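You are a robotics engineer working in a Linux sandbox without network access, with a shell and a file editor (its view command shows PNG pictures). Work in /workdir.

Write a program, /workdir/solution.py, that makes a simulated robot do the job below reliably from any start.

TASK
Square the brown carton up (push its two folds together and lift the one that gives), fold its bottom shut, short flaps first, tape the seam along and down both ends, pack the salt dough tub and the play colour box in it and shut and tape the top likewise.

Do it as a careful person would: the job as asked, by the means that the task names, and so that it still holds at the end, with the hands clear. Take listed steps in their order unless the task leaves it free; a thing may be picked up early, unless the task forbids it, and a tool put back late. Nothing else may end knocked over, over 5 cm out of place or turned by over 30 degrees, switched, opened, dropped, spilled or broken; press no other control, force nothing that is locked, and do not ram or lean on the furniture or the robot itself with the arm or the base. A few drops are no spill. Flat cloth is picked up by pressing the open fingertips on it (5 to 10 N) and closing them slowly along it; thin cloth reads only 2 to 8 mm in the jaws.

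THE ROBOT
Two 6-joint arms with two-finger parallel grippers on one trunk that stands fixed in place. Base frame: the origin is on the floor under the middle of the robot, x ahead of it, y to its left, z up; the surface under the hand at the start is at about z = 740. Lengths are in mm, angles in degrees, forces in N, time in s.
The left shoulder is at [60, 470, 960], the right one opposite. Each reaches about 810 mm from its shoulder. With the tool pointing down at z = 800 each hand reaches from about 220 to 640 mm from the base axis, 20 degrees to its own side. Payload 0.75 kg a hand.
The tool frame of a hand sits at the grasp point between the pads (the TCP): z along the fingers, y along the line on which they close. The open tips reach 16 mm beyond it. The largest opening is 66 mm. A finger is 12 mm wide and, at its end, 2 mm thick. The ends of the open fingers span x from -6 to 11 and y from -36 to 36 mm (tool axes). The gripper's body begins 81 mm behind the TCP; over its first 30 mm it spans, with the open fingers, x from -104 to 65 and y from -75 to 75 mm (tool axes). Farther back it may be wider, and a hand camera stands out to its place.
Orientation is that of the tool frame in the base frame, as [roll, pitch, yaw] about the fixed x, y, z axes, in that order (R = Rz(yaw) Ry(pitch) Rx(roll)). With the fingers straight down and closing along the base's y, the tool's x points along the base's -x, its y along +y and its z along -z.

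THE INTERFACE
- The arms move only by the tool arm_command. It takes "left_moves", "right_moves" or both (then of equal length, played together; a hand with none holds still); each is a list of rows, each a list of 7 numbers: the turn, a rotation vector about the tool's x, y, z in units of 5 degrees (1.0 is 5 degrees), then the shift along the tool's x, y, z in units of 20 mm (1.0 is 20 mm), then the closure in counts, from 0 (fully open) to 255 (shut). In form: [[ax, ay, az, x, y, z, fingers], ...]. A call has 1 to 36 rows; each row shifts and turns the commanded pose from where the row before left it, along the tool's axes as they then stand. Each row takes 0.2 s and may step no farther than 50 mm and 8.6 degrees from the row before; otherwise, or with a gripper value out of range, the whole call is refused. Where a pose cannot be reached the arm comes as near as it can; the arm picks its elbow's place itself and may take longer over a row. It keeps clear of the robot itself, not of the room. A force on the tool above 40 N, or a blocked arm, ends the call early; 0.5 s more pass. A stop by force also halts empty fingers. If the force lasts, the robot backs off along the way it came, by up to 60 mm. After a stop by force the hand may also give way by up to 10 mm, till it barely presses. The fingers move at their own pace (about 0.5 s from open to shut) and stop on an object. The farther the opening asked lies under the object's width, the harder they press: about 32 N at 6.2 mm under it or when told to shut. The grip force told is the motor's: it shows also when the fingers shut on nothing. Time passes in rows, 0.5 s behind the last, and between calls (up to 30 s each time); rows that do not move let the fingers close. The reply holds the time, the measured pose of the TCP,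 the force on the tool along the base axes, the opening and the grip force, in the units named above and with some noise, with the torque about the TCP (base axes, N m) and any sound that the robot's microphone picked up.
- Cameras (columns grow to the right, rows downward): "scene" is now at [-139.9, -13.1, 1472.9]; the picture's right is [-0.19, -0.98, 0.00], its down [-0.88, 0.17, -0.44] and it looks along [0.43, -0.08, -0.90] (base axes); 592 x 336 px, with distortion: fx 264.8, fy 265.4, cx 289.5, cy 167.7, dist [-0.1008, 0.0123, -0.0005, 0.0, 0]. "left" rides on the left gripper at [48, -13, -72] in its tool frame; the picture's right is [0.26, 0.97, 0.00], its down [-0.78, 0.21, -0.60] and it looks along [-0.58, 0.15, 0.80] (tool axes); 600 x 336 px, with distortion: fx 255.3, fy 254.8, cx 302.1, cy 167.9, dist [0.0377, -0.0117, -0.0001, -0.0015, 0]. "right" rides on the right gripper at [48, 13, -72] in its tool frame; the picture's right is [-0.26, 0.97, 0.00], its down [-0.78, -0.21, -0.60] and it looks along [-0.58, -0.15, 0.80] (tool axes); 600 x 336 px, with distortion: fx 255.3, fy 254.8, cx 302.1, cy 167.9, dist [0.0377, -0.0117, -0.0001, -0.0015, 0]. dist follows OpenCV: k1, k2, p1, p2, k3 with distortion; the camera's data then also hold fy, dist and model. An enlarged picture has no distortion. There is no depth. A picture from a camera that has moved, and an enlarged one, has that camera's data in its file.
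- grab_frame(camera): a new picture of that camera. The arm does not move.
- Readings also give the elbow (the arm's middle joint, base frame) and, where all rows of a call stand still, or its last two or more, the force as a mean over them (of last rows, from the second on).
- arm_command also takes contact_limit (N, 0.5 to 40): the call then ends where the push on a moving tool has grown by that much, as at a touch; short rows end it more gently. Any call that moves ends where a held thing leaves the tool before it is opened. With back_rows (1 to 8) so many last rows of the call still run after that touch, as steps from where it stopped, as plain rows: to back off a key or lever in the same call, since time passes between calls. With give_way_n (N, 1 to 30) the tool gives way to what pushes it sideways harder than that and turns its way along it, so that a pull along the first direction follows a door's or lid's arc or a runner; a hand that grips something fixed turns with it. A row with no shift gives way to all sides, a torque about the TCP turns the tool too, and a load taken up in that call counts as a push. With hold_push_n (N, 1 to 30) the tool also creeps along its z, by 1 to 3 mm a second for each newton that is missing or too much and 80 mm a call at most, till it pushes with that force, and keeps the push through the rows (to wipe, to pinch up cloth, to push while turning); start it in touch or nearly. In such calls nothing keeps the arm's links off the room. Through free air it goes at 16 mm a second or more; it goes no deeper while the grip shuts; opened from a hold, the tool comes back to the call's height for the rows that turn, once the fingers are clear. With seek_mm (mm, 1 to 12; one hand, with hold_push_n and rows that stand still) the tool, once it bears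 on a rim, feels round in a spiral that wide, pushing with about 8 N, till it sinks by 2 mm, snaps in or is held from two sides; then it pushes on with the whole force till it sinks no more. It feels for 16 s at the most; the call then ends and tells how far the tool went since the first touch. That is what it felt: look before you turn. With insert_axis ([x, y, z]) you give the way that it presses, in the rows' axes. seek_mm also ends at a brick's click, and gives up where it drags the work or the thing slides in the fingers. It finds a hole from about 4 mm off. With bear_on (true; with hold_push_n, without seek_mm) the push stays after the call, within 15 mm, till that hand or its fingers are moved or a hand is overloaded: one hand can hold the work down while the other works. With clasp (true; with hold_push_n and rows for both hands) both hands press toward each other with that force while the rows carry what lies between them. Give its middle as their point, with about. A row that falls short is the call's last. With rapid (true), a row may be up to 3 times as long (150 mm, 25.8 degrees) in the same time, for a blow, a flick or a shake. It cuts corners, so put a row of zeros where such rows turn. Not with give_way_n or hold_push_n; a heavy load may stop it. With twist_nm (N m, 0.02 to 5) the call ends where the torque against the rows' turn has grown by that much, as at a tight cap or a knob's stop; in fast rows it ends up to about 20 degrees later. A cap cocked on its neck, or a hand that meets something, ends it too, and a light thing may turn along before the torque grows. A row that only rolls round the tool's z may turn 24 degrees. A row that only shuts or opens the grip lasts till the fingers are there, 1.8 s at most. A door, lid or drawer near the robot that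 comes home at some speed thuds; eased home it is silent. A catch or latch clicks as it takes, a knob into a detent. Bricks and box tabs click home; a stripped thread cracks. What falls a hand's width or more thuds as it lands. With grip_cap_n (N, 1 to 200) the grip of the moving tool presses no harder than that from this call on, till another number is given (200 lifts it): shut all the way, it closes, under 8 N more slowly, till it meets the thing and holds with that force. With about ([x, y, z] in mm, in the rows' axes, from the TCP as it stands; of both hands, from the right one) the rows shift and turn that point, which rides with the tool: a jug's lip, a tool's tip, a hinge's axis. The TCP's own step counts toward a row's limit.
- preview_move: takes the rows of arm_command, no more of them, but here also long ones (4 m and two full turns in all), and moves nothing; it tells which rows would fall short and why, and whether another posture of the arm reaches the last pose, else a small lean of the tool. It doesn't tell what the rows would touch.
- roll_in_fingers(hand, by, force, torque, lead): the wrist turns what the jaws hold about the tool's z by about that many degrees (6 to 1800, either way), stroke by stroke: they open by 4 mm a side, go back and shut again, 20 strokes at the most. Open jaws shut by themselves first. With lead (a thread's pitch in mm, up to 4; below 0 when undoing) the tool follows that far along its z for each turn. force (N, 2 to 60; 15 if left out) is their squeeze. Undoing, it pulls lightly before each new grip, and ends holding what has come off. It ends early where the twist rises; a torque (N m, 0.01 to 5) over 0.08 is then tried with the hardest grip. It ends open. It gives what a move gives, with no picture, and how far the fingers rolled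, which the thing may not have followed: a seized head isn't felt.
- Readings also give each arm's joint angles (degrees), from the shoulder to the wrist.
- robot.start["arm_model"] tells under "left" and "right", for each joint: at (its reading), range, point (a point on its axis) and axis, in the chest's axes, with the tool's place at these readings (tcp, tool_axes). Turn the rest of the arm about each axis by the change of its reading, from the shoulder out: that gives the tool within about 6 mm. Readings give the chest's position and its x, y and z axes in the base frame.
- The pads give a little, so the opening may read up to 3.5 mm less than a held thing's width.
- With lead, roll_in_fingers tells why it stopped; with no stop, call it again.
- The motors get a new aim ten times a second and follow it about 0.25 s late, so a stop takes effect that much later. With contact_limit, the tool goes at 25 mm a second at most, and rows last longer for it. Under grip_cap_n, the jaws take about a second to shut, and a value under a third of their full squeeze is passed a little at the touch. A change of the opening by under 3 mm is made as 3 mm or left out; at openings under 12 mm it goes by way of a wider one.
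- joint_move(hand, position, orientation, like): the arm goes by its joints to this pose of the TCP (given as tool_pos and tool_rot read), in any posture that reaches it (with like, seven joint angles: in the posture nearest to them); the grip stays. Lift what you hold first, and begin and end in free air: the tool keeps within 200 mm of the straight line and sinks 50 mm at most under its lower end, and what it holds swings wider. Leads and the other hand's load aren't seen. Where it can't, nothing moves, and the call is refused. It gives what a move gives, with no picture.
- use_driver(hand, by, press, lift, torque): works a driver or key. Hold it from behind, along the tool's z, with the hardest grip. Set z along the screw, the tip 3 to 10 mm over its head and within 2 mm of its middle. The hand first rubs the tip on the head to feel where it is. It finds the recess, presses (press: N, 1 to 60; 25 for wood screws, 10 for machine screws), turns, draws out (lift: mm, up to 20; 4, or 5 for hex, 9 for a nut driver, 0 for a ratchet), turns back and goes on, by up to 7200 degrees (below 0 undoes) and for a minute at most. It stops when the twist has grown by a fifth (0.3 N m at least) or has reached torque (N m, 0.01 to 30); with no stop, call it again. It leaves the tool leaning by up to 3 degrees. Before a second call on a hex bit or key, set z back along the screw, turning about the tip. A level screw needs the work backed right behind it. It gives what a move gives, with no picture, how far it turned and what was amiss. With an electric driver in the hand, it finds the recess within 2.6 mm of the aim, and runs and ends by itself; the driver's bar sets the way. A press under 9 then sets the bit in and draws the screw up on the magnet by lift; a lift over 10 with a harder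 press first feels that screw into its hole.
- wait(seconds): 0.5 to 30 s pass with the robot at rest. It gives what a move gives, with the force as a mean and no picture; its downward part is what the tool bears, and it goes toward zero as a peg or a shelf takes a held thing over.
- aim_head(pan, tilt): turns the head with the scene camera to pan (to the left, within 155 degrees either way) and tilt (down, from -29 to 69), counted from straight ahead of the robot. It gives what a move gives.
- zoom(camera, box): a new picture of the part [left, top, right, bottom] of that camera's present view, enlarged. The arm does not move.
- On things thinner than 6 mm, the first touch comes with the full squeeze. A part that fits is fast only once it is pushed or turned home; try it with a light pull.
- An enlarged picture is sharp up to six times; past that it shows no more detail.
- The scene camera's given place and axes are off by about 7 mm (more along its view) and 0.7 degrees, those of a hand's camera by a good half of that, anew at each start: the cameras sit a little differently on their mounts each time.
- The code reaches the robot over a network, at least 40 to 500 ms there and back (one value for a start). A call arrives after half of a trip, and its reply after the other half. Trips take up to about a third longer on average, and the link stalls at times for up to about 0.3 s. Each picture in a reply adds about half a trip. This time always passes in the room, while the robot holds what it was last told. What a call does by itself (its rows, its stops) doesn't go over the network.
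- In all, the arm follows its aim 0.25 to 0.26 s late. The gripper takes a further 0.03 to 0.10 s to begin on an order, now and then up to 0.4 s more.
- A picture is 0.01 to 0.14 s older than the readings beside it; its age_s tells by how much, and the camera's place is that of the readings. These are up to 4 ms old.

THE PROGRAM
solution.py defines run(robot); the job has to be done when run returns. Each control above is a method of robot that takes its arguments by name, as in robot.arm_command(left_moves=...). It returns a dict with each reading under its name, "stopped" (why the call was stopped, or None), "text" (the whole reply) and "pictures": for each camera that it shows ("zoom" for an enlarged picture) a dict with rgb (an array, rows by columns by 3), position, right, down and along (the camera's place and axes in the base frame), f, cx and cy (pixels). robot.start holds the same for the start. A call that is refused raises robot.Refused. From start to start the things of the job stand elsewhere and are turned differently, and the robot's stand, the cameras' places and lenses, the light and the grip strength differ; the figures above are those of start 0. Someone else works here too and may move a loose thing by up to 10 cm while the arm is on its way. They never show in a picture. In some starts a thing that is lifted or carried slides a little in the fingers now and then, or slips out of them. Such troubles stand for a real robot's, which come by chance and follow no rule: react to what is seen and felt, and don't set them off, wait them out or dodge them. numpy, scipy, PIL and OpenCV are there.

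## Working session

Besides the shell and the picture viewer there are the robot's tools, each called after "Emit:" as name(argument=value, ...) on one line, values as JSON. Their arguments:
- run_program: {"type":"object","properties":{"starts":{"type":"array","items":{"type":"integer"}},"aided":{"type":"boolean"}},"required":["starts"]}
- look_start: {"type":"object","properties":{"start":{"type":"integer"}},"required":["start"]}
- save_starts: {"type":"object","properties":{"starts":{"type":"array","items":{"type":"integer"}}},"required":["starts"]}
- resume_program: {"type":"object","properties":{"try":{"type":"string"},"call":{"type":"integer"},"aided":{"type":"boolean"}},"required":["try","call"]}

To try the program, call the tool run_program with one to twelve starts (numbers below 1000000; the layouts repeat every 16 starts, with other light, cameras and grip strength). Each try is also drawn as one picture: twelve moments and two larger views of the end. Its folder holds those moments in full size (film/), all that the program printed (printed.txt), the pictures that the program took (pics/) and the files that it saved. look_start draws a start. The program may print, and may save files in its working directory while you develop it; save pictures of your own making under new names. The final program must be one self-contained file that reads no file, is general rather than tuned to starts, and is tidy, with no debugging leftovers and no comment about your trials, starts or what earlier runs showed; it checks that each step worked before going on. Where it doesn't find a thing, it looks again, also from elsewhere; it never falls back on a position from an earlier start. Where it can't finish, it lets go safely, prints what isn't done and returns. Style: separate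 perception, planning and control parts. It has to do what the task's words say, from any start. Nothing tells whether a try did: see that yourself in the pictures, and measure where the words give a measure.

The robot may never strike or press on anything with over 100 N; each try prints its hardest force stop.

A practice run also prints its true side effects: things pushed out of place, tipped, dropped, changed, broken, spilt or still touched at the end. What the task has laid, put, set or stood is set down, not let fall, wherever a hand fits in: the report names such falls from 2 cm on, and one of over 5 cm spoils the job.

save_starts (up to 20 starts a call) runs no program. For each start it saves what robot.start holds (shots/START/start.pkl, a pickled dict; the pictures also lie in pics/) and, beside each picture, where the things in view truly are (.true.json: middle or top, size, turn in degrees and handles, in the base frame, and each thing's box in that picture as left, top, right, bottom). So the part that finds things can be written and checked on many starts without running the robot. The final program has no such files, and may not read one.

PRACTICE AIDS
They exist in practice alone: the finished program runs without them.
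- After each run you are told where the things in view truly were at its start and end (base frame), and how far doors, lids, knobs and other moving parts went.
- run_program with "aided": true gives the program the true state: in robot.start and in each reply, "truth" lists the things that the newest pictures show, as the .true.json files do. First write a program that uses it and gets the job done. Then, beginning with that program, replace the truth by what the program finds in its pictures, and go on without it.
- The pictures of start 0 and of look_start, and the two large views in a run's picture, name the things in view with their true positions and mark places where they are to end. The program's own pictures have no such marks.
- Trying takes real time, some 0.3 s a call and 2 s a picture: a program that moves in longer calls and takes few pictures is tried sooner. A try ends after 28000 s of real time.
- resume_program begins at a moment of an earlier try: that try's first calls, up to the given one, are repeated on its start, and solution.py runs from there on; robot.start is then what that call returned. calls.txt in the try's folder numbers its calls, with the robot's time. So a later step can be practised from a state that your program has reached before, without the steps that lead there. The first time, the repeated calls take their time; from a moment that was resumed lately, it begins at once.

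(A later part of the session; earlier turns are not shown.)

```bash
cd /workdir && cat src/e_sight.py
```

```text
# ======================================================================== perception: colours and outlines

PALETTE = {'table': (0, 0), 'grey': (0.13, -0.08), 'card': (0.36, -0.47), 'roll': (0.56, -0.92),
           'yellow': (0.22, -0.98), 'red': (1.2, -0.25), 'purple': (0.52, 0.57), 'blue': (-0.63, 0.55)}
ZONES = {'left': block((220, -100, TABLE), (700, 480, TABLE)), 'middle': block((180, -440, TABLE), (740, 220, TABLE)),
         'right': block((220, -760, TABLE), (720, -180, TABLE))}
BEHIND = block((480, -340, TABLE), (800, 120, TABLE + 60))


def tint(rgb):
    """Red and blue against green, and brightness, all as logarithms."""
    light = np.log(np.asarray(rgb, np.float32) + 4)
    return np.stack([light[..., 0] - light[..., 1], light[..., 2] - light[..., 1], light.max(-1)], -1)


def tints(view, table):
    """The tint of each pixel against that of the table."""
    return tint(cv2.GaussianBlur(view.rgb.astype(np.float32), (0, 0), 0.9)) - table


def table_tint(views):
    """The tint of the table top, which is the bluest of what fills much of it."""
    grid = np.stack(np.meshgrid(np.arange(290, 500, 6), np.arange(-450, 450, 6), TABLE), -1).reshape(-1, 3)
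    samples = []
    for view in views:
        pixels = view.project(grid).round().astype(int)
        pixels = pixels[(pixels >= 0).all(1) & (pixels < view.size).all(1)]
        samples.append(tint(cv2.blur(view.rgb, (3, 3))[pixels[:, 1], pixels[:, 0]]))
    samples = np.vstack(samples)
    samples = samples[samples[:, 2] > np.percentile(samples[:, 2], 90) - 0.45]
    blueness = samples[:, 1] - samples[:, 0]
    return np.median(samples[blueness > np.percentile(blueness, 85) - 0.1], axis=0)


class Evidence:
    """For each pixel of a view, how far it speaks for (1) or against (-1) a thing of some colours being there."""

    def __init__(self, view, table, colours, neutral=()):
        seen = tints(view, table)
        distance = {name: np.hypot(seen[..., 0] - u, seen[..., 1] - v) for name, (u, v) in PALETTE.items()}
        nearest = lambda names: np.min([distance[name] for name in names], axis=0)
        own, other = nearest(colours), nearest([name for name in PALETTE if name not in colours])
        self.view, self.weights = view, np.clip(2 * (other - own) / (other + own), -1, 1)
        self.weights[(seen[..., 2] < -0.55) & (nearest(('grey', 'table')) < np.minimum(own, 0.25))] = 0
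        if neutral:
            self.weights[nearest(neutral) <= np.minimum(own, other)] = 0

    def outline(self, solids):
        """The weights round the solids' outline, and a mask of the outline within them."""
        corners = [self.view.project(solid) for solid in solids]
        low = np.clip(np.floor(np.vstack(corners).min(0)), 0, self.view.size - 1).astype(int)
        high = np.clip(np.ceil(np.vstack(corners).max(0)), 0, self.view.size - 1).astype(int) + 1
        window = self.weights[low[1]:high[1], low[0]:high[0]]
        mask = np.zeros(window.shape, np.uint8)
        for points in corners:
            hull = cv2.convexHull(np.clip((points - low) * 16, -1e5, 1e5).round().astype(np.int32))
            cv2.fillConvexPoly(mask, hull, 1, cv2.LINE_8, 4)
        return window, mask.view(bool)

    def score(self, solids):
        window, mask = self.outline(solids)
        return float(window[mask].sum())

    def share(self, solids):
        """The shares of the solids' outline that speak for and against them."""
        window, mask = self.outline(solids)
        inside = window[mask] if mask.any() else np.zeros(1)
        return float((inside > 0.2).mean()), float((inside < -0.2).mean())

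    def fill_print(self, size, near=None):
        """Take no notice of specks of other colours, up to this size in mm."""
        point = self.view.at_height(self.view.size / 2, TABLE)[0] if near is None else near
        distance = (point - self.view.pose.p) @ self.view.pose.R[:, 2]
        width = 2 * int(size * self.view.focal[0] / np.clip(distance, 90, 1000) / 2) + 3
        self.weights = cv2.morphologyEx(self.weights, cv2.MORPH_CLOSE,
                                        cv2.getStructuringElement(cv2.MORPH_ELLIPSE, (width, width)))

    def overrule(self, solids, weight):
        window, mask = self.outline(solids)
        window[mask] = weight

    def discount(self, backdrop):
        """Take no notice of the colour where an earlier view from the same place showed it already."""
        mapping = backdrop.view.matrix() @ backdrop.view.pose.R.T @ self.view.pose.R @ np.linalg.inv(self.view.matrix())
        before = cv2.warpPerspective(cv2.dilate(backdrop.weights, np.ones((3, 3))), mapping, self.weights.shape[::-1],
                                     flags=cv2.WARP_INVERSE_MAP | cv2.INTER_LINEAR, borderValue=-1)
        self.weights[(before > -0.2) & (self.weights > 0)] = 0

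    def blobs(self, z, least_area):
        """Where the patches of the colour lie, if they are at height z and as large as that (in mm2)."""
        count, _, stats, centres = cv2.connectedComponentsWithStats((self.weights > 0.3).astype(np.uint8))
        places = self.view.at_height(centres[1:], z) if count > 1 else np.zeros((0, 3))
        areas = stats[1:, cv2.CC_STAT_AREA] * (np.linalg.norm(places - self.view.pose.p, axis=1) / self.view.focal[0]) ** 2
        return places[areas > least_area]


def best_fit(score, starts, steps, rounds=2):
    """The values near the best of the starts that score the highest."""
    values, steps = np.array(max(starts, key=score), float), np.asarray(steps, float)
    for size in 0.4 ** np.arange(rounds):
        simplex = np.vstack([np.zeros(len(steps)), np.eye(len(steps))]) * size
        values = values + steps * minimize(
            lambda change: -score(values + steps * change), simplex[0], method='Nelder-Mead',
            options=dict(initial_simplex=simplex - size / 3, xatol=0.02, fatol=1e9, adaptive=len(steps) > 3)).x
    return values


def locate(thing, view, table, near=None):
    """The likeliest place of a thing on the table in one view, and whether it truly shows there."""
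    evidence = Evidence(view, table, thing.colours)
    if thing.printed:
        evidence.fill_print(22, near and near(0, 0, BOX_SIZE[2]))
    count = 3 if thing.symmetry else 2
    marks = lambda values: placed(upright(*values), thing.marks)
    if near is None:
        starts = [(*(place - about_z(yaw) @ thing.anchor)[:2], yaw)[:count]
                  for place in evidence.blobs(TABLE + thing.anchor[2], 800) if 150 < place[0] < 750
                  for yaw in (np.arange(-0.5, 0.5, 1 / 24) * thing.symmetry if thing.symmetry else [0])]
    else:
        starts = [(*near.p[:2], heading(near))[:count]]
    if not starts:
        return None, False
    values = best_fit(lambda values: evidence.score(marks(values)), starts, [12, 12, 8][:count], rounds=3)
    shown, against = evidence.share(marks(values))
    return upright(*values), shown > 0.45 and against < 0.22


def held_gun(view, table, tool, hold):
    """The tool's pose in the frame of the gun that it holds, starting from a guess; None if no gun shows there."""
    red, whole = Evidence(view, table, ['red']), Evidence(view, table, ['red', 'roll', 'card'])
    changed = lambda values: hold.turned(values[0] * Y, GUN_HANDLE) + values[1] * X
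    parts = lambda values, solids: placed(tool * changed(values).inverse(), solids)
    score = lambda values: red.score(parts(values, GUN_RED)) + whole.score(parts(values, GUN_RED + GUN_ROLL + GUN_TAPE))
    values = best_fit(score, list(product(range(-20, 21, 5), range(-45, 16, 10))), (6, 10), 3)
    shown, against = whole.share(parts(values, GUN_ROLL + GUN_TAPE))
    return changed(values) if shown > 0.6 and against < 0.15 else None


class TableMap:
    """Where things other than the job's own stand on the table, where its near edge is and where the leaflets begin."""

    CELL, CORNER, SHAPE = 4.0, vec(100, -760), (175, 350)

    def __init__(self, views, table, own_solids):
        grid = np.moveaxis(np.indices(self.SHAPE), 0, -1) * self.CELL + self.CORNER
        taken = np.ones(self.SHAPE, np.uint8)
        for view in views:
            seen = tints(view, table)
            own = np.zeros(seen.shape[:2], np.uint8)
            for solid in own_solids:
                cv2.fillConvexPoly(own, cv2.convexHull(view.project(solid).round().astype(np.int32)), 1)
            bare = (np.hypot(seen[..., 0], seen[..., 1]) < 0.075) & (seen[..., 2] > -0.85)
            bare |= cv2.dilate(own, np.ones((13, 13), np.uint8)) > 0
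            pixels = view.project(np.dstack([grid, np.full(self.SHAPE, TABLE)])).round().astype(int)
            shown = (pixels >= 0).all(-1) & (pixels < view.size).all(-1)
            taken[shown] = ~bare[pixels[shown, 1], pixels[shown, 0]]
        taken = cv2.morphologyEx(taken, cv2.MORPH_OPEN, np.ones((3, 3), np.uint8))
        x, y = grid[:, 0, 0], grid[0, :, 1]
        self.edge = float(np.percentile(x[np.argmin(taken[:, abs(y) < 300], axis=0)], 70))
        taken[x < self.edge + 16] = 0
        boards = cv2.morphologyEx(cv2.morphologyEx(taken, cv2.MORPH_CLOSE, np.ones((5, 5), np.uint8)), cv2.MORPH_OPEN,
                                  np.ones((20, 40), np.uint8)) * (x[:, None] > 440)
        self.taken, self.back_line = taken, np.where(boards.any(0), x[np.argmax(boards, axis=0)], x[-1])

    def cells(self, points):
        index = np.round((np.asarray(points)[..., :2] - self.CORNER) / self.CELL).astype(int)
        return np.clip(index, 0, np.array(self.SHAPE) - 1)

    def back(self, low, high):
        """The nearest x at which a leaflet begins between two values of y."""
        first, last = self.cells([(0, low), (0, high)])[:, 1]
        return float(self.back_line[first:last + 1].min())


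# ======================================================================== perception: looking

class Eyes:
    """Takes pictures and finds the job's things in them."""

    def __init__(self, rig):
        self.rig, self.calibration, self.tints = rig, Calibration(), {}
        self.overview = self.backdrop = None

    def shot(self, camera, box=None):
        """The camera's name, its picture as the robot tells it, and the told joint angles of its arm."""
        if box is None:
            picture = self.rig.call('grab_frame', camera=camera)['pictures'][camera]
        else:
            picture = self.rig.call('zoom', camera=camera, box=[int(v) for v in box])['pictures']['zoom']
        arm = self.rig.arms.get(camera)
        return camera, View(picture), arm and arm.measured_joints() - arm.zero

    def corrected(self, shot):
        camera, view, q = shot
        view = copy(view)
        view.pose = self.calibration.camera(camera, view.pose, q)
        return view

    def calibrate(self, shots):
        """Learn the joints' zeros, the cameras' places and the colour of the light. False if too little was seen."""
        sightings = self.calibration.fit(shots)
        for camera in ('scene', *HANDS):
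            chosen = [i for i, shot in enumerate(shots) if shot[0] == camera]
            if sightings[chosen].sum() < 100:
                return False
            self.tints[camera] = table_tint([self.corrected(shots[i]) for i in chosen])
        self.overview = self.view('scene')
        return True

    def view(self, camera):
        return self.corrected(self.shot(camera))

    def zoom(self, solids, margin=12):
        """An enlarged view from the head that takes in these solids."""
        pixels, size = self.overview.project(np.vstack(solids)), self.overview.size
        scale = np.clip(((np.ptp(pixels, axis=0) + 2 * margin) / size).max(), 1 / 6, 1)
        low = np.clip((pixels.min(0) + pixels.max(0) - size * scale) / 2, 0, size * (1 - scale))
        return self.corrected(self.shot('scene', [*low, *(low + size * scale)]))

    def find(self, thing, camera='scene', near=None):
        """Where a thing stands on the table; None if this camera does not show it."""
        table = self.tints[camera]
        if camera != 'scene':
            place, shows = locate(thing, self.view(camera), table, near)
            return place if shows else None
        for zone in [None] * (near is not None) + sorted(ZONES, key=lambda name: name != thing.zone):
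            place = locate(thing, self.zoom([ZONES[zone]], 0), table)[0] if zone else near
            if place is not None:
                place, shows = locate(thing, self.zoom(placed(place, thing.body)), table, place)
                if shows:
                    return place
        return None

    def fit(self, shape, starts, steps, colours=('card',), neutral=()):
        """The values of a shape that fit the head's view the best; None if the shape does not show."""
        view = self.zoom([solid for start in starts for solid in shape(*start)], 22)
        evidence = Evidence(view, self.tints['scene'], colours, neutral)
        evidence.discount(self.backdrop)
        values = best_fit(lambda values: evidence.score(shape(*values)), starts, steps, rounds=3)
        shown, against = evidence.share(shape(*values))
        return values if shown > 0.45 and against < 0.12 else None

    def tube(self, near):
        """The place of the lying carton and the angle that its walls are raised by."""
        shape = lambda x, y, yaw, angle: placed(upright(x, y, yaw), lying_tube(np.clip(angle, 0, 135)))
        starts = [(near.p[0], near.p[1] + dy, heading(near), angle) for dy in range(-60, 61, 20) for angle in range(2, 120, 11)]
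        values = self.fit(shape, starts, (12, 12, 6, 10))
        return (None, None) if values is None else (upright(*values[:3]), np.clip(values[3], 0, 135))

    def carton(self, near, upper, lower):
        """The place of the standing carton's middle, with its upper and lower flaps at these angles."""
        place = lambda x, y, yaw: upright(x, y, yaw, TABLE + (LID if lower == SHUT_END else RIM))
        starts = [(near.p[0] + dx, near.p[1] + dy, heading(near) + yaw, 0)
                  for dx, dy, yaw in product((-25, 0, 25), (-25, 0, 25), range(-90, 90, 15))]
        values = self.fit(lambda x, y, yaw, skew: placed(place(x, y, yaw), carton_parts(upper, lower, np.clip(skew, -14, 14))),
                          starts, (12, 12, 6, 4), ('card', 'roll'), ('yellow', 'purple'))
        return None if values is None else place(*values[:2], 112 + wrap(values[2] - 112, 180))

    def taped(self, carton, ends=True):
        """Whether tape shows, against the card on both sides, all along the seam on top and down the near end."""
        view = self.zoom(placed(carton, [block(HALF_SIZE * (-1, -1, 0), HALF_SIZE)]), 12)
        seen = cv2.blur(tints(view, self.tints['scene']), (7, 7))[..., :2]
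        tint_at = lambda *point: seen[tuple(np.clip(view.project(carton(*point)[None])[0], 0, view.size - 1).astype(int)[::-1])]
        places = [(along, LID, 0.15) for along in range(-80, 81, 20)] + [(HALF_SIZE[0], 24, 0.045)] * ends
        return all(np.linalg.norm(tint_at(along, 0, z) - tint_at(along, across, z)) > contrast
                   for along, z, contrast in places for across in (-48, 48))

    def inside(self, thing, carton):
        """Whether the tub or the box shows within the open carton."""
        mouth = placed(carton, [block((-LENGTH / 2, -WIDTH / 2, RIM), (LENGTH / 2, WIDTH / 2, RIM))])
        return Evidence(self.zoom(mouth), self.tints['scene'], thing.colours).share(mouth)[0] > 0.012

    def gun_hold(self, tool, guess):
        """The pose of the tool in the frame of the gun that hangs from it."""
        return held_gun(self.zoom(placed(tool * guess.inverse(), GUN_RED + GUN_TAPE), 22), self.tints['scene'], tool, guess)

    def note_backdrop(self, table_map):
        """Remember where the leaflets behind the work are printed in the carton's colour."""
        self.backdrop = Evidence(self.zoom([BEHIND], 0), self.tints['scene'], ['card'])
        self.backdrop.overrule([block((0, -900, TABLE), (table_map.back(-250, 0) + 4, 900, TABLE))], -1)

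    def table_map(self, places):
        own = [solid for thing, place in places.items() for solid in placed(place, thing.body)]
        views = [self.view('scene')] + [self.zoom([ZONES[zone]], 0) for zone in ('middle', 'left')]
        return TableMap(views, self.tints['scene'], own)
```

```bash
cd /workdir && cat dev/b.sh dev/x_full.py dev/x_tape.py dev/dbg2.py dev/hooks.py dev/rec.py dev/l.sh dev/m.sh dev/final.sh dev/ed.py
```

```text
#!/bin/bash
# build the debugging version: b.sh ["run-prefixes" ck|- -] [until]; an experiment(job) or extra hooks may be given in $X (a file)
cd /workdir; st=""; if [ -n "$1" ] && [ "$1" != - ]; then for p in $1; do for d in runs/$p*; do [ -f $d/ck_$2.txt ] || continue; read n s < $d/ck_$2.txt; st="$st $s"; echo -n "$(basename $d):$n  "; done; done; echo; fi
{ cat src/a_base.py src/d_things.py src/c_calibration.py src/e_sight.py $(ls src/f_*.py 2>/dev/null) src/g_plan.py src/b_control.py src/h_job.py dev/dbg2.py dev/hooks.py $X; echo "STATE='$st'.split()"; echo "UNTIL=${3:-None}"; } > solution.py; python3 -m pyflakes solution.py 2>/dev/null | grep -v "unable to detect\|redefinition\|imported but"; python3 -m py_compile solution.py
def brief():
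    b=truebox(); return (str(b[1].round().astype(int)) if b else '')+' '+' '.join(''.join(w[0] for w in n.split()[2:])+'=%.0f'%t['now'] for n,t in sorted(TRUTH.items()) if 'now' in t and 'carton' in n and abs(t['now'])>2.5 and abs(t['now']-90)>3)+' t%d'%TRUTH['brown carton']['tilt']
def carton(tag=''):
    if tag and 'brown carton' in TRUTH: log('   T',tag,brief())
def wrap_m(cls,name,after=None,before=None):
    f=getattr(cls,name)
    def g(self,*a,**k):
        before and before(self,*a,**k)
        r=f(self,*a,**k); after and after(self,r,*a,**k); return r
    setattr(cls,name,g)
def _zoomed(name,after):
    f=getattr(Eyes,name)
    def g(self,*a,**k):
        z=self.zoom; got=[]
        self.zoom=lambda *aa:(got.append(z(*aa)),got[-1])[1]
        try: r=f(self,*a,**k)
        finally: del self.zoom
        keep(name,got[0].rgb[:,:,::-1]); _pk.dump(_pack((got[0],self.tints,a,dict(TRUTH),r),set()),open(f"{D['calls']:04d}_{name}.pkl",'wb')); after(r,*a,**k); return r
    setattr(Eyes,name,g)
_zoomed('taped',lambda r,*a,**k:(log('  ',D['calls'],'taped',r),carton('taped')))
def _in(r,thing,c):
    t=TRUTH.get(thing.name); log('  ',D['calls'],'inside',r,t and (true_box().inverse()(t['centre']),t['tilt']))
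_zoomed('inside',_in)
wrap_m(Job,'back_off',before=lambda self,*a:(log('  ',D['calls'],'BACK OFF',repr(D.get('why'))[:110]),keep('backoff',self.eyes.view('scene').rgb[:,:,::-1]),carton('back')))
def _stop_init(self,*a): Exception.__init__(self,*a); D['why']=(_where(),a)
Stopped.__init__=_stop_init
wrap_m(Job,'fold_short_flaps',after=lambda self,r,*a:(self.rig.call('wait',seconds=.5),carton('short')))
wrap_m(Job,'fold_long_flaps',after=lambda self,r:log('   held z',self.felt(self.left).inverse()(self.left.point())))
wrap_m(Job,'survey',after=lambda self,r:log('stations',*[s.p[:2] for s in (self.stations.squaring,self.stations.taping,self.stations.packing)],'edge',self.map.edge))
_wr=within_reach
def within_reach(h,p):
    r=_wr(h,p); d=np.linalg.norm(r.p-p.p)
    if d>3 and D.get('wr')!=_where(): D['wr']=_where(); log('   REACH',h,_where(),round(d))
    return r
def _sq(self,r,place,angle,height):
    log('  ',D['calls'],'lift_fold',round(angle),height,'->','up' if r else 'NO')
wrap_m(Job,'lift_fold',after=_sq)
def _lt(self,r):
    log('  ',D['calls'],'lay_tape',r,D.pop('snaps',[]))
wrap_m(Job,'lay_tape',after=_lt)
_r3=Job.roll
def _roll3(self,*a,**k):
    r=_r3(self,*a,**k)
    if 'snap' in self.rig.reply['text']: D.setdefault('snaps',[]).append(tuple(int(v) for v in a[:2]))
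    return r
Job.roll=_roll3
def experiment(job):
    ROLLPICS[0]=lambda a,z,l:1
    job.take_gun(); r=job.lay_tape(); job.return_gun()
    job.carton=job.eyes.carton(job.carton,SHUT_END,SHUT_END if job.carton.p[2]<820 else OPEN_END) or job.carton
    job.eyes.taped(job.carton)


# ---- debugging layer (development only)
import pickle as _pk, base64 as _b64, zlib as _zl, time as _time, traceback as _tb, sys as _sys
np.set_printoptions(precision=1,suppress=True,linewidth=200)
LOG=open('log.txt','w'); REC=open('rec.pkl','wb'); TRUTH={}; D=dict(calls=0,clock=0,n=0,job=None)
def log(*a): print(*a,file=LOG,flush=True)
_call=Rig.call
def _logged(self,name,**kw):
    D['calls']+=1
    r=_call(self,name,**kw); D['clock']=r.get('clock',D['clock'])
    for t in r.get('truth') or []: TRUTH[t['name']]=t
    _pk.dump(dict(n=D['calls'],name=name,where=_where(),stack=_stack(),t=D['clock'],stopped=r.get('stopped'),heard=r['text'].partition('heard:')[2].partition('\n')[0][:30],
        arms={h:dict(p=a.pose.p,R=a.pose.R,ap=a.aim.p,aR=a.aim.R,F=a.force,push=a.push,op=a.opening,q=a.q,qa=a.q_aim,qm=a.measured_joints(),qc=inverse(h,a.command,a.q_aim),zero=a.zero,T=np.array(self.readings[h+'_wrist_torque'])) for h,a in self.arms.items()},
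        truth={t['name']:{k:t[k] for k in('centre','yaw','tilt','now','handles') if k in t} for t in r.get('truth') or [] if any(w in t['name'] for w in('brown carton','gun','tub','colour box'))},
        carton=D['job'] and D['job'].carton and (D['job'].carton.p,D['job'].carton.R),hold=D['job'] and D['job'].hold and (D['job'].hold.p,D['job'].hold.R)),REC); REC.flush()
    tch=r.get('stopped') and "row's line" in r['stopped'] and any(_sys._getframe(k).f_code.co_name=='touch' for k in range(2,7))
    notes=[l[:130] for l in r['text'].split('\n') if l and not l.startswith(('left_','right_','clock','chest','head','right joints','left joints','stops so far')) and name not in('zoom','grab_frame') and not tch]
    if notes: log('   !',D['calls'],_where(),*notes)
    return r
Rig.call=_logged
def _where():
    f=_sys._getframe(1)
    while f and not(isinstance(f.f_locals.get('self'),Job) and not f.f_code.co_name.startswith(('_','<'))): f=f.f_back
    return f and f'{f.f_code.co_name}:{f.f_lineno}'
def _stack():
    f=_sys._getframe(1); s=[]
    while f:
        if isinstance(f.f_locals.get('self'),Job) and not f.f_code.co_name.startswith(('_','<','g')) or f.f_code.co_name.startswith('grip_gun'): s.append(f'{f.f_code.co_name}:{f.f_lineno}')
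        f=f.f_back
    return s
def show(arm,tag='',F=None,t=TIP):
    F=F or Pose()
    log(f"{D['calls']} {tag} {arm.hand[0]}",F.inverse()(arm.point(t)),'err',F.R.T@(arm.point(t)-arm.aim(t)),'F',F.R.T@arm.force,'op',arm.opening)
def carton(tag=''):
    c=TRUTH.get('brown carton')
    log('   T',tag,c and (c['centre'],c['yaw'],c['tilt']),' '.join(''.join(w[0] for w in n.split()[2:])+'=%.0f'%t['now'] for n,t in sorted(TRUTH.items()) if 'now' in t and 'carton' in n and abs(t['now'])>.6 and 'back wall' not in n and 'right wall' not in n))
def draw(v,solids,img=None,col=(0,255,0)):
    img=v.rgb[:,:,::-1].copy() if img is None else img
    for s in solids: cv2.polylines(img,[cv2.convexHull((np.clip(v.project(s),-3e3,3e3)*16).round().astype(np.int32))],True,col,1,cv2.LINE_AA,4)
    return img
def keep(name,img):
    cv2.imwrite(f"{D['calls']:04d}_{name}.png",img)
def peek(name,P,r=170):
    """a debugging picture round a point"""
    v=D['job'].eyes.zoom([block(np.array(P)-r*.7,np.array(P)+r*.7)],0); keep(name,v.rgb[:,:,::-1]); carton(name); return v
def wrap_fn(name,after):
    f=globals()[name]
    def g(*a,**k):
        r=f(*a,**k); after(r,*a,**k); return r
    globals()[name]=g
def _located(r,thing,view,table,near=None):
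    if r[0] is None: return log('   locate',thing.name,'none')
    if near is None and view.pose.p[2]>1400: return
    t=TRUTH.get('red tape gun' if thing is GUN else thing.name); e=''
    if t: e=vec(*(r[0].p[:2]-t['centre'][:2]),wrap(heading(r[0])-t['yaw']-90*(thing is FLAT_CARTON),thing.symmetry or 1e-3))
    log(f"   {D['calls']} see {thing.name.split()[-1]} {'S' if view.pose.p[2]>1400 else 'H'}",vec(*r[0].p[:2],heading(r[0])),'' if r[1] else 'NO','err',e)
    keep(thing.name.split()[-1],draw(view,placed(r[0],thing.marks)))
wrap_fn('locate',_located)
def _pack(o,memo):
    if isinstance(o,Thing): return ('@thing',[k for k,v in globals().items() if v is o][0])
    if type(o).__name__ in globals() and type(o) is globals()[type(o).__name__] and hasattr(o,'__dict__') and type(o).__module__==Job.__module__:
        if id(o) in memo: return ('@ref',id(o))
        memo.add(id(o)); return ('@obj',type(o).__name__,id(o),{k:_pack(v,memo) for k,v in o.__dict__.items() if k not in('robot','reply','readings')})
    if isinstance(o,dict): return ('@dict',[(_pack(k,memo),_pack(v,memo)) for k,v in o.items()])
    if isinstance(o,(list,tuple)): return ('@seq',isinstance(o,list),[_pack(v,memo) for v in o])
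    return ('@raw',o)
def _unpack(p,memo):
    if p[0]=='@thing': return globals()[p[1]]
    if p[0]=='@ref': return memo[p[1]]
    if p[0]=='@obj':
        o=memo[p[2]]=object.__new__(globals()[p[1]])
        for k,v in p[3].items(): setattr(o,k,_unpack(v,memo))
        return o
    if p[0]=='@dict': return {_unpack(k,memo):_unpack(v,memo) for k,v in p[1]}
    if p[0]=='@seq': r=[_unpack(v,memo) for v in p[2]]; return r if p[1] else tuple(r)
    return p[1]
def checkpoint(name,index):
    D['job'].rig.call('wait',seconds=.5); D['job'].stamp=D['clock']
    open(f'ck_{name}.txt','w').write(f"{D['calls']} "+_b64.b64encode(_zl.compress(_pk.dumps((_pack(D['job'],set()),index,D['calls'],TRUTH)))).decode())
    log(f"== ck {name} call {D['calls']} t={D['clock']:.0f}")
def run(robot):
    index=0
    if STATE:
        S=[_pk.loads(_zl.decompress(_b64.b64decode(s))) for s in STATE]
        p,index,D['calls'],T=min(S,key=lambda s:abs(s[0][3].get('stamp',(0,0))[1]-robot.start.get('clock',0))); TRUTH.update(T)
        job=_unpack(p,{}); job.rig.robot=robot; job.rig.reply=job.rig.readings=robot.start
    else: job=Job(robot)
    D['job']=job
    for t in robot.start.get('truth') or []: TRUTH[t['name']]=t
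    try:
        if 'experiment' in globals(): experiment(job)
        else:
            for i,(name,step) in list(enumerate(job.steps()))[index:UNTIL]:
                step(); checkpoint(str(i+1),i+1)
        log('DONE',D['clock'])
    except Exception as e:
        log('CRASH',repr(e)[:300],[(f.name,f.lineno) for f in _tb.extract_tb(e.__traceback__) if f.filename.endswith('solution.py')][1:])
        try: keep('crash',job.eyes.view('scene').rgb[:,:,::-1]); carton('crash')
        except Exception: pass

_fit=Eyes.fit
def _fit2(self,shape,starts,steps,*a,**k):
    z=self.zoom; got=[]
    self.zoom=lambda *aa:(got.append(z(*aa)),got[-1])[1]
    try: r=_fit(self,shape,starts,steps,*a,**k)
    finally: del self.zoom
    name=_sys._getframe(1).f_code.co_name
    _pk.dump(_pack((got[0],self.tints,self.backdrop,dict(TRUTH),r),set()),open(f"{D['calls']:04d}_{name}.pkl",'wb'))
    keep(name,draw(got[0],[] if r is None else shape(*r))); log(f"   {D['calls']} fit {name}",r,truebox()); carton()
    return r
Eyes.fit=_fit2
def truebox():
    if 'brown carton' not in TRUTH: return ''
    t=TRUTH['brown carton']
    if t['tilt']<45: return 'true',vec(*t['centre'][:2],wrap(t['yaw']+90,180))
    B=true_box(); return 'true',vec(*B.p,heading(B))
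def true_box():
    T=lambda n:np.array(TRUTH['brown carton '+n]['centre'] if n else TRUTH['brown carton']['centre'])
    yaw=TRUTH['brown carton']['yaw']; a=vec(cosd(yaw),sind(yaw),0); a*=np.sign(a[1])
    b=np.cross(Z,a); f=T('')
    ins=np.array([t['centre'] for n,t in TRUTH.items() if n.endswith(' wall')]).mean(0); side=np.sign((ins-f)@b)
    return Pose(f+side*b*71.75,np.column_stack([a,b,Z]))
TRACE=set(); FRAME=[None]
_play=Rig.play
def _play2(self,moments,**k):
    r=_play(self,moments,**k); w=_where()
    if w and w.split(':')[0] in TRACE:
        F=FRAME[0] or Pose(); s=f"{D['calls']} :{w.split(':')[1]}"
        for a in moments[0]: s+=f" {a.hand[0].upper()}{F.inverse()(a.point()).round().astype(int)} e{(F.R.T@(a.point()-a.aim(TIP))).round().astype(int)} F{(F.R.T@a.force).round().astype(int)}"
        if 'truth' in self.reply: s+=' '+brief()
        log(' '.join(s.split()).replace('[ ','['))
    return r
Rig.play=_play2
def brief():
    b=truebox(); return (str(b[1].round().astype(int)) if b else '')+' '+' '.join(''.join(w[0] for w in n.split()[2:])+'=%.0f'%t['now'] for n,t in sorted(TRUTH.items()) if 'now' in t and 'carton' in n and abs(t['now'])>2.5 and 'back wall' not in n and 'right wall' not in n)+(' tilt%d'%TRUTH['brown carton']['tilt'] if TRUTH['brown carton']['tilt'] not in(0,90) else '')
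def true_gun(arm):
    g=TRUTH['red tape gun']; c=np.array(g['centre']); h=np.array(g['handles'][0])
    best=None
    for s in (1,-1):
        y=arm.pose.R[:,1]*s; x=unit(c-h); x=unit(x-y*(x@y)); R0=np.column_stack([x,y,np.cross(x,y)])
        def res(w):
            R=turn(w)@R0
            return np.r_[R@vec(-93,-18,0)-(h-c),np.degrees(np.arccos(np.clip(R[2,2],-1,1)))-g['tilt'],(R[:,1]-y)*3]
        r=least_squares(res,np.zeros(3)+.01)
        if best is None or r.cost<best[0]: best=(r.cost,turn(r.x)@R0)
    return Pose(c,best[1])
def holdstr(H):
    z=H.R[:,2]; return f"tip{H(TIP).round()} beta {np.degrees(np.arctan2(z[0],-z[2])):.0f} play {np.degrees(np.arcsin(H.R[0,1])):.0f} twist {np.degrees(np.arcsin(H.R[2,1])):.0f}"
def gunlog(tag=''):
    arm=D['job'].right; G=true_gun(arm); log('   G',tag,holdstr(G.inverse()*arm.pose),'op',arm.opening,'q',arm.q.round()); return G
def dump(name,v):
    _pk.dump(_pack((v,D['job'].eyes.tints,D['job'].right.pose,dict(TRUTH),None),set()),open(f"{D['calls']:04d}_{name}.pkl",'wb'))
def _hg(r,view,table,tool,hold):
    keep('held',draw(view,placed(tool*(r or hold).inverse(),GUN_RED+GUN_ROLL+GUN_TAPE))); log('   held',r and holdstr(r))
    if 'red tape gun' in TRUTH: gunlog('true')
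wrap_fn('held_gun',_hg)
ROLLPICS=[None]
_roll=Job.roll
def _roll2(self,a,z,l,fa=0,fd=0,**k):
    r=_roll(self,a,z,l,fa,fd,**k); R=self.right; F=self.felt(R); heard='heard' in self.rig.reply['text'] and self.rig.reply['text'].split('heard')[1][2:6]
    if ROLLPICS[0] is not None:
        s=f"{D['calls']} aim{vec(a,z,l,fa,fd).round()} est{F.inverse()((R.pose*self.hold.inverse())(ROLLER)).round()} F{(F.R.T@R.force).round()[::2]} M{-F.R[:,1]@self.rig.readings['right_wrist_torque']:.2f}/{F.R[:,1]@R.load.wrench(R.pose.R,R.push)[1]:.2f} dq{(R.measured_joints()-R.q_aim)[3:].round().astype(int)} {heard or ''}"
        lvl=ROLLPICS[0](a,z,l)
        if lvl:
            if lvl>1: v=self.eyes.zoom([block(F(min(max(a,-70),70),0,50)-60,F(min(max(a,-70),70),0,50)+60)],0); keep('r',v.rgb[:,:,::-1])
            if not any(t['name']=='red tape gun' for t in self.rig.reply.get('truth',[])): v=self.eyes.view('scene')
            if 'red tape gun' in TRUTH:
                G=true_gun(R); B=true_box(); s+=f" | true{B.inverse()(G(ROLLER)).round()} lean {np.degrees(np.arcsin(-G.R[:,0]@B.R[:,0])):.0f} side {np.degrees(np.arcsin(-G.R[:,0]@B.R[:,1])):.0f} box{(F.inverse()*B).p.round()} {heading(B):.0f} b{holdstr(G.inverse()*R.pose).split('beta')[1][1:4]}"
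        log(' '.join(s.split()).replace('[ ','[').replace('.]',']').replace('. ',' '))
    return r
Job.roll=_roll2
"""rec.py run first last [flags]: the flight recorder. flags: l r (hands, in the true carton's frame; w = world), g (gun), f (flaps), c (only rows where the carton moved)"""
import sys,pickle,glob,numpy as np
from scipy.spatial.transform import Rotation
def load(run):
    f=open(sorted(glob.glob(f'/workdir/runs/{run}*'))[0]+'/rec.pkl','rb'); out=[]
    while True:
        try: out.append(pickle.load(f))
        except EOFError: return out
def I(v): return ','.join('%d'%round(x) for x in np.ravel(v))
def box(T):
    if 'brown carton' not in T: return None
    t=T['brown carton']; y=np.radians(t['yaw']); a=np.array([np.cos(y),np.sin(y),0])
    if t['tilt']<45:
        y+=np.pi/2; return np.array(t['centre'],float),Rotation.from_rotvec([0,0,(y+np.pi/2)%np.pi-np.pi/2]).as_matrix()
    a*=np.sign(a[1]); b=np.cross([0,0,1],a); f=np.array(t['centre'])
    ins=np.array([t['centre'] for n,t in T.items() if (n.endswith(' wall') or 'inside' in n) and 'centre' in t] or [f]).mean(0); side=np.sign((ins-f)@b)
    return f+side*b*71.75,np.column_stack([a,b,[0,0,1]])
if __name__=='__main__':
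    run,a,b=sys.argv[1],int(sys.argv[2]),int(sys.argv[3]); fl=sys.argv[4] if len(sys.argv)>4 else 'lr'
    T={}; last=None
    for r in load(run):
        if 'brown carton' in r['truth']: T={k:v for k,v in T.items() if 'carton' not in k or 'flap' in k}
        T.update(r['truth'])
        if not a<=r['n']<=b: continue
        B=box(T); s=f"{r['n']} {r['stack'][1 if r['stack'] and r['stack'][0].startswith(('roll','clasp')) and len(r['stack'])>1 else 0] if r['stack'] else ''}"
        key=None
        if B: key=np.r_[B[0],np.degrees(np.arctan2(B[1][1,0],B[1][0,0]))]; s+=' B'+I(key)+('' if 'brown carton' in r['truth'] else '?')+(' t%d'%T['brown carton']['tilt'] if T['brown carton']['tilt'] not in(0,90) else '')
        if 'c' in fl:
            if last is not None and key is not None and np.abs(key-last).max()<3 and not r['stopped']: continue
            last=key
        p0,R0=(np.zeros(3),np.eye(3)) if 'w' in fl or not B else B
        for h in('left','right'):
            if h[0] in fl:
                m=r['arms'][h]; tip=m['p']+m['R'][:,2]*16; aim=m['ap']+m['aR'][:,2]*16
                s+=f" {h[0].upper()}{I(R0.T@(tip-p0))} e{I(R0.T@(tip-aim))} F{I(R0.T@m['F'])}"+(' o%d'%m['op'] if 'o' in fl else '')
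        if 'k' in fl and r['hold']:
            m=r['arms']['right']; hp,hR=r['hold']; s+=' K'+I(R0.T@(m['p']+m['R']@hR.T@(np.array([141.5,-50.5,0])-hp)-p0))
        if 'g' in fl and 'red tape gun' in T: g=T['red tape gun']; s+=f" G{I(g['centre'])} y{g['yaw']:.0f} t{g['tilt']:.0f}"+('' if 'red tape gun' in r['truth'] else '?')
        if 'f' in fl: s+=' '+' '.join(''.join(w[0] for w in n.split()[2:])+'%.0f'%t['now'] for n,t in sorted(T.items()) if 'now' in t and 'carton' in n and abs(t['now'])>2.5 and abs(t['now']-90)>2)
        print(s+(' '+r['heard'][:10] if r['heard'] else '')+(' STOP' if r['stopped'] else ''))
#!/bin/bash
# logs of the last call's runs; l.sh [grep-v pattern]
cd /workdir; n=$(ls runs|tail -1|cut -c1-3); for d in runs/${n}_*; do echo "# $d"; grep -v -E "${1:-^zzz}" $d/log.txt | cut -c1-170 | tail -${N:-150}; done
#!/bin/bash
# montage of the last call's runs: m.sh cols scale globs...
cd /workdir; n=${R:-$(ls runs|tail -1|cut -c1-3)}; c=$1; s=$2; shift 2; python3 -c "import cv2,numpy as np; cv2.imwrite('view/m.png',np.zeros((8,8,3),'uint8'))"
f=$(for d in runs/${n}*; do for g in "$@"; do ls $d/$g.png 2>/dev/null; done | sort -u; done | tail -${K:-24}); [ -n "$f" ] && python3 dev/mont.py view/m.png $c $s $f; true
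#!/bin/bash
cd /workdir; cat src/a_base.py src/d_things.py src/c_calibration.py src/e_sight.py $(ls src/f_*.py 2>/dev/null) src/g_plan.py src/b_control.py src/h_job.py src/z_run.py > solution.py; python3 -m pyflakes solution.py; python3 -m py_compile solution.py; wc -l solution.py
def sub(f,a,b,n=1):
    f='/workdir/'+f; s=open(f).read(); assert s.count(a)>=1,(f,a); open(f,'w').write(s.replace(a,b) if n==0 else s.replace(a,b,n))
def between(f,a,b,new):
    """replace from the first a up to (not including) the next b"""
    f='/workdir/'+f; s=open(f).read(); i=s.index(a); j=len(s) if b is None else s.index(b,i+len(a)); open(f,'w').write(s[:i]+new+s[j:])
```

```bash
cd /workdir && cat src/c_calibration.py; ls runs | tail -20; cat runs/130_start7/log.txt | cut -c1-260 | grep -v "^\[" | head -70
```

```text
# ======================================================================== perception: cameras

class View:
    """A picture and the camera that took it."""

    def __init__(self, picture):
        self.rgb = np.ascontiguousarray(picture['rgb'])
        self.pose = Pose(picture['position'], np.column_stack([picture[k] for k in ('right', 'down', 'along')]))
        self.focal = vec(picture['f'], picture.get('fy', picture['f']))
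        self.centre = vec(picture['cx'], picture['cy'])
        self.distortion = np.array(picture.get('dist', np.zeros(5)), float)
        self.size = vec(*self.rgb.shape[1::-1])

    def matrix(self):
        return np.array([[self.focal[0], 0, self.centre[0]], [0, self.focal[1], self.centre[1]], [0, 0, 1]])

    def rays(self, pixels):
        """Unit rays through pixels, in the camera's axes."""
        flat = cv2.undistortPointsIter(np.reshape(pixels, (-1, 1, 2)).astype(float), self.matrix(), self.distortion,
                                       None, None, (cv2.TERM_CRITERIA_COUNT, 20, 0)).reshape(-1, 2)
        rays = np.column_stack([flat, np.ones(len(flat))])
        return rays / np.linalg.norm(rays, axis=1, keepdims=True)

    def project(self, points):
        local = (np.asarray(points, float) - self.pose.p) @ self.pose.R
        flat = local[..., :2] / np.maximum(local[..., 2:], 1e-6)
        r2 = np.minimum((flat ** 2).sum(-1, keepdims=True), 3.0)
        k1, k2, p1, p2 = self.distortion[:4]
        bent = flat * (1 + k1 * r2 + k2 * r2 ** 2 + 2 * (flat @ vec(p2, p1))[..., None]) + r2 * vec(p2, p1)
        return bent * self.focal + self.centre

    def at_height(self, pixels, z):
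        """The points at height z that show at these pixels."""
        rays = self.rays(pixels) @ self.pose.R.T
        return self.pose.p + rays * ((z - self.pose.p[2]) / rays[:, 2:])


class Calibration:
    """Zero errors of the arms' joints and of the cameras' mounts, from pictures of the same things."""

    SPREAD = np.r_[np.tile([1.5, 0.5, 0.5, 3, 2, 3, 2.5, 2.5, 2.5, 0.3, 0.3, 0.3], 2), 4, 4, 7, 0.5, 0.5, 0.5]

    def __init__(self):
        self.values = np.zeros(len(self.SPREAD))

    def joints(self, hand, values=None):
        start = 12 * HANDS.index(hand)
        return (self.values if values is None else values)[start:start + 6]

    def camera(self, name, told, q, values=None):
        """The true pose of a camera from its told pose and the told joint angles of its arm."""
        values = self.values if values is None else values
        if name == 'scene':
            return told * Pose(values[24:27], turn(values[27:30]))
        mount = values[12 * HANDS.index(name) + 6:][:6]
        return (forward(name, q + self.joints(name, values))[0] * forward(name, q)[0].inverse()
                * told * Pose(mount[:3], turn(mount[3:])))

    def fit(self, shots):
        """Fit to shots of (camera, view, joint angles). Gives how many good sightings each shot has."""
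        owner, rays, pixel, pairs = self.matches(shots)

        def lines(values, chosen):
            poses = [self.camera(name, view.pose, q, values) for name, view, q in shots]
            origins, turns = np.array([p.p for p in poses]), np.array([p.R for p in poses])
            return origins[owner[chosen]], np.einsum('nij,nj->ni', turns[owner[chosen]], rays[chosen])

        def misses(values, chosen, track):
            return triangulate(*lines(values, chosen), track, pixel[chosen])

        def adjust(chosen, track, scale):
            for _ in range(4):
                miss = misses(self.values, chosen, track)[1]
                size = np.sqrt(np.bincount(track, (miss ** 2).sum(1)) / np.bincount(track))[track]
                weight = np.repeat(1 / (scale * (1 + (size / scale) ** 2)), 3)
                steps = np.eye(len(self.values)) * self.SPREAD * 1e-3
                slope = np.column_stack([(misses(self.values + s, chosen, track)[1] - miss).ravel() * 1e3 for s in steps])
                A, b = slope * weight[:, None], miss.ravel() * weight
                self.values = self.values - self.SPREAD * np.linalg.solve(
                    A.T @ A + np.eye(len(self.values)), A.T @ b + self.values / self.SPREAD)

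        for scale in (16, 8, 4, 2, 1, 0.6):
            points, miss = misses(self.values, pairs.ravel(), np.repeat(np.arange(len(pairs)), 2))
            good = ((np.linalg.norm(miss, axis=1).reshape(-1, 2).max(1) < 2.5 * scale)
                    & (points > (150, -900, 650)).all(1) & (points < (1100, 900, 1150)).all(1))
            if good.sum() < 20:
                return np.zeros(len(shots), int)
            adjust(pairs[good].ravel(), np.repeat(np.arange(good.sum()), 2), scale)
        links = coo_matrix((np.ones(good.sum()), pairs[good].T), shape=(len(owner),) * 2)
        chosen = np.unique(pairs[good])
        group = connected_components(links, directed=False)[1]
        for limit in (6, 3, 1.5):
            track = np.unique(group[chosen], return_inverse=True)[1]
            chosen = chosen[np.linalg.norm(misses(self.values, chosen, track)[1], axis=1) < limit]
            chosen = chosen[np.bincount(group[chosen])[group[chosen]] > 1]
            adjust(chosen, np.unique(group[chosen], return_inverse=True)[1], limit / 2.5)
        return np.bincount(owner[chosen], minlength=len(shots))

    @staticmethod
    def matches(shots):
        """Features of all shots: whose they are, their rays, a pixel's angle, and the pairs that look alike."""
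        sift = cv2.SIFT_create(900, contrastThreshold=0.02)
        greys = [cv2.cvtColor(view.rgb, cv2.COLOR_RGB2GRAY) for _, view, _ in shots]
        owner, rays, pixel, marks = [], [], [], []
        for i, (name, view, _) in enumerate(shots):
            mask = None
            if name != 'scene':
                lightest = np.max([g for g, shot in zip(greys, shots) if shot[0] == name], axis=0)
                fingers = lightest < 0.55 * np.percentile(lightest, 80)
                mask = 1 - cv2.dilate(fingers.astype(np.uint8), np.ones((13, 13), np.uint8))
            keys, looks = sift.detectAndCompute(greys[i], mask)
            if len(keys) > 1:
                marks.append((len(owner), name, np.sqrt(looks / looks.sum(1, keepdims=True))))
                owner += [i] * len(keys)
                rays += list(view.rays([key.pt for key in keys]))
                pixel += [max(1, key.size / 6) / view.focal[0] for key in keys]
        pairs = [np.zeros((0, 2), int)]
        for (first, one, a), (second, other, b) in combinations(marks, 2):
            if not one == other == 'scene':
                distance = np.sqrt(np.maximum(2 - 2 * a @ b.T, 0))
                rows, best, nearest = np.arange(len(a)), distance.argmin(1), np.partition(distance, 1, axis=1)
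                sure = (nearest[:, 0] < 0.8 * nearest[:, 1]) & (distance.argmin(0)[best] == rows)
                pairs.append(np.column_stack([first + rows[sure], second + best[sure]]))
        return np.array(owner), np.array(rays), np.array(pixel), np.vstack(pairs)


def triangulate(origins, directions, track, pixel):
    """The point nearest to the lines of each track, and by how many pixels each line misses it."""
    across = np.eye(3) - directions[:, :, None] * directions[:, None, :]
    distance = np.full(len(track), 500.0)
    for _ in range(2):
        weighted = across / ((distance * pixel) ** 2)[:, None, None]
        A, b = np.zeros((track.max() + 1, 3, 3)), np.zeros((track.max() + 1, 3))
        np.add.at(A, track, weighted)
        np.add.at(b, track, np.einsum('nij,nj->ni', weighted, origins))
        points = np.linalg.solve(A + 1e-9 * np.eye(3), b[..., None])[..., 0]
        distance = np.maximum(np.einsum('ni,ni->n', points[track] - origins, directions), 100)
    return points, np.einsum('nij,nj->ni', across, points[track] - origins) / (distance * pixel)[:, None]
118_start2
118_start3
119_start2
120_start2
121_start2
122_start2
123_start2
124_start3
125_start3
126_start3
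126_start4
126_start5
126_start6
127_start3
128_start1
129_start10
129_start7
129_start8
129_start9
130_start7
   285 see gun S [ 524.4 -368.1   14.4]  err [-2.6 -5.1 -2.6]
   287 see gun H [ 527.1 -368.3   15.5]  err [ 0.1 -5.3 -1.5]
   held tip[-51. -18.  -5.] beta 46 play -0 twist -0
   G true tip[-39. -18.  -1.] beta 44 play 0 twist -5 op 21.8 q [  8.  -3.  94.   0.  89. -38.]
303 aim[-190 70 0 0 0] est[-191 2 69] F[3 -9] M0.12/0.06 dq[0 0 0] | true[-195 4 77] lean -0 side -2 box[8 -3 -2] 136 b44
304 aim[-130 -5 -18 0 0] est[-132 2 -6] F[1 -1] M-0.04/-0.05 dq[0 0 0] | true[-136 3 3] lean -19 side -2 box[8 -3 -2] 136 b44
306 aim[-116 -5 -18 4 0] est[-110 -1 -5] F[-11 -5] M-0.47/-0.79 dq[0 0 1] | true[-116 0 2] lean -20 side -2 box[8 -3 -2] 136 b44
   ! 307 roll:1828 heard: rip
307 aim[-110 -2 -18 7 0] est[-104 0 -3] F[-11 -3] M-0.97/-1.33 dq[-1 0 3] rip | true[-117 6 -0] lean -18 side -3 box[8 -3 -2] 136 b44
   ! 308 roll:1828 heard: rip
308 aim[-108 30 -18 7 0] est[-100 0 28] F[-7 -10] M-0.87/-1.33 dq[0 0 2] rip | true[-116 -5 29] lean -17 side -1 box[8 -3 -2] 136 b46
   ! 309 roll:1828 heard: rip
309 aim[-102 41 -18 6 0] est[-100 1 39] F[-6 -11] M-0.84/-1.15 dq[-1 0 2] rip | true[-116 -3 40] lean -16 side -1 box[8 -3 -2] 136 b46
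310 aim[-102 45 -18 6 0] est[-100 1 43] F[-7 -10] M-0.86/-1.15 dq[-1 0 2] | true[-116 -3 45] lean -16 side -1 box[8 -3 -2] 136 b46
   ! 311 roll:1828 heard: rip
311 aim[-102 49 -18 6 0] est[-97 -1 51] F[-6 -6] M-0.73/-1.15 dq[-1 0 2] rip | true[-114 6 52] lean -16 side -2 box[8 -3 -2] 136 b44
312 aim[-102 53 -18 6 0] est[-91 -3 58] F[-5 -6] M-0.40/-1.15 dq[0 0 3] | true[-109 -11 60] lean -17 side 1 box[9 -3 -2] 136 b47
313 aim[-108 63 -14 3 0] est[-93 -3 64] F[-2 -9] M0.11/-0.60 dq[1 0 1] | true[-104 -7 67] lean -14 side -0 box[8 -3 -2] 136 b46
314 aim[-96 67 -8 1 0] est[-89 -1 65] F[-5 -1] M0.10/-0.19 dq[1 0 0] | true[-99 -9 70] lean -8 side 0 box[8 -3 -2] 136 b47
315 aim[-96 61 -3 0 4] est[-96 2 56] F[-5 1] M0.09/0.21 dq[0 0 -1] | true[-103 1 62] lean -3 side -1 box[8 -3 -2] 136 b46
   ! 316 roll:1828 heard: rip
316 aim[-95 61 8 1 12] est[-107 10 44] F[-7 -0] M-0.58/-0.07 dq[0 0 -1] rip | true[-115 6 49] lean 9 side -2 box[8 -3 -2] 136 b46
317 aim[-60 47 8 2 12] est[-91 13 28] F[-11 -0] M-1.38/-0.35 dq[-2 0 -1] | true[-116 9 35] lean 16 side -2 box[8 -3 -2] 136 b47
318 aim[-30 47 8 2 12] est[-74 12 28] F[-14 -4] M-1.81/-0.39 dq[-2 0 -2] | true[-116 30 38] lean 22 side -7 box[10 -3 -2] 136 b42
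   ! 319 tape_seam:1863 heard: snap
324 aim[10 47 8 2 12] est[6 10 29] F[-5 -9] M-0.38/-0.27 dq[0 0 0] | true[-115 62 32] lean 8 side -6 box[129 -33 -2] 140 b43
325 aim[50 47 14 2 12] est[56 11 29] F[-6 -7] M-0.05/-0.45 dq[1 0 1] | true[-121 62 31] lean 14 side -0 box[151 -80 -1] 116 b43
326 aim[80 47 26 2 11] est[89 10 30] F[-8 -7] M0.03/-0.80 dq[2 0 2] | true[-130 70 33] lean 23 side 11 box[154 -113 -1] 100 b43
327 aim[84 47 44 2 7] est[92 4 35] F[-11 -6] M0.16/-0.86 dq[1 0 2] | true[-132 70 36] lean 34 side 22 box[154 -121 0] 97 b43
328 aim[88 47 58 2 7] est[93 2 37] F[-12 -2] M-0.23/-1.02 dq[1 0 2] | true[-134 71 37] lean 42 side 29 box[154 -124 -1] 96 b43
329 aim[102 47 58 2 8] est[117 5 29] F[-12 -5] M0.23/-1.16 dq[2 0 3] | true[-134 85 29] lean 37 side 34 box[151 -137 0] 89 b43
330 aim[116 49 60 1 0] est[123 4 44] F[-11 -6] M0.53/0.20 dq[1 0 0] | true[-128 89 44] lean 38 side 36 box[151 -137 0] 89 b43
331 aim[120 40 60 0 0] est[124 3 36] F[-12 -5] M0.47/0.33 dq[1 0 -1] | true[-128 88 36] lean 39 side 36 box[151 -137 0] 89 b43
335 aim[114 42 60 -3 0] est[99 -5 45] F[13 -6] M0.49/0.72 dq[0 0 -1] | true[-143 71 42] lean 40 side 35 box[150 -141 0] 88 b42
336 aim[97 48 60 -6 0] est[74 -4 53] F[13 -5] M0.38/1.09 dq[0 0 -2] | true[-159 50 50] lean 41 side 35 box[151 -140 0] 88 b42
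337 aim[72 52 60 -6 0] est[49 -4 57] F[11 -5] M0.36/1.09 dq[0 0 -2] | true[-176 31 54] lean 41 side 35 box[151 -140 0] 88 b42
338 aim[116 49 60 1 0] est[118 -3 53] F[-12 -6] M0.38/0.20 dq[0 0 0] | true[-131 84 48] lean 37 side 36 box[151 -140 0] 88 b42
339 aim[120 34 60 0 0] est[119 -2 37] F[1 -1] M0.11/0.33 dq[0 0 0] | true[-132 85 33] lean 38 side 36 box[151 -140 0] 88 b42
342 aim[114 36 60 -3 0] est[101 -2 36] F[14 -5] M0.38/0.72 dq[0 0 -1] | true[-144 71 34] lean 40 side 36 box[151 -140 0] 88 b42
343 aim[99 42 60 -6 0] est[79 -1 44] F[14 -6] M0.45/1.09 dq[0 0 -2] | true[-160 56 42] lean 42 side 35 box[151 -140 0] 88 b42
344 aim[77 46 60 -6 0] est[54 -0 48] F[13 -5] M0.35/1.08 dq[0 0 -2] | true[-176 40 44] lean 42 side 34 box[151 -140 0] 88 b41
345 aim[116 49 60 1 0] est[120 0 51] F[-12 -6] M0.39/0.20 dq[0 0 0] | true[-132 86 48] lean 38 side 37 box[151 -140 0] 88 b42
346 aim[120 28 60 0 0] est[121 -0 28] F[0 -1] M0.21/0.33 dq[0 0 0] | true[-132 88 25] lean 39 side 36 box[151 -140 0] 88 b42
350 aim[114 30 60 -3 0] est[106 -0 29] F[10 -7] M0.47/0.72 dq[0 0 -1] | true[-141 78 25] lean 40 side 35 box[150 -139 1] 88 b42
351 aim[104 36 60 -6 0] est[82 -1 38] F[13 -5] M0.44/1.09 dq[0 1 -2] | true[-157 59 36] lean 42 side 34 box[151 -140 0] 88 b42
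352 aim[80 40 60 -6 0] est[59 1 43] F[12 -5] M0.34/1.09 dq[0 1 -2] | true[-173 43 40] lean 42 side 34 box[151 -140 0] 88 b42
353 aim[116 49 60 1 0] est[120 -0 51] F[-13 -5] M0.37/0.20 dq[0 0 0] | true[-133 87 47] lean 38 side 36 box[151 -140 0] 88 b42
354 aim[94 25 60 -6 0] est[72 -1 28] F[13 -6] M0.35/1.09 dq[0 0 -2] | true[-163 52 25] lean 41 side 35 box[151 -140 0] 88 b42
355 aim[94 5 60 -6 0] est[69 -1 14] F[1 0] M0.08/1.08 dq[0 1 -2] | true[-166 50 11] lean 42 side 35 box[151 -140 0] 88 b41
356 aim[124 10 58 0 0] est[125 -1 13] F[-12 -5] M0.43/0.33 dq[0 0 0] | true[-137 90 9] lean 36 side 37 box[148 -144 0] 85 b41
357 aim[150 25 48 0 0] est[149 -1 26] F[3 -8] M0.32/0.30 dq[0 0 -1] | true[-122 108 24] lean 32 side 31 box[148 -144 0] 85 b41
358 aim[160 90 30 0 0] est[158 -1 90] F[2 -8] M0.18/0.23 dq[0 0 0] | true[-114 115 89] lean 22 side 19 box[148 -144 0] 85 b41
   361 lay_tape False []
   held tip[-57. -18.  -5.] beta 42 play -0 twist -0
   G true tip[-45. -18.  -3.] beta 41 play 0 twist -3 op 21.8 q [  8.  -3.  94.   1.  89. -38.]
   372 fit carton [355.8  83.7  97.5  30.4] ('true', array([363.6,  92. , 859. ,  86. ]))
   373 taped False
   T taped [364  92 859  86]  t90
DONE 590.0
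```

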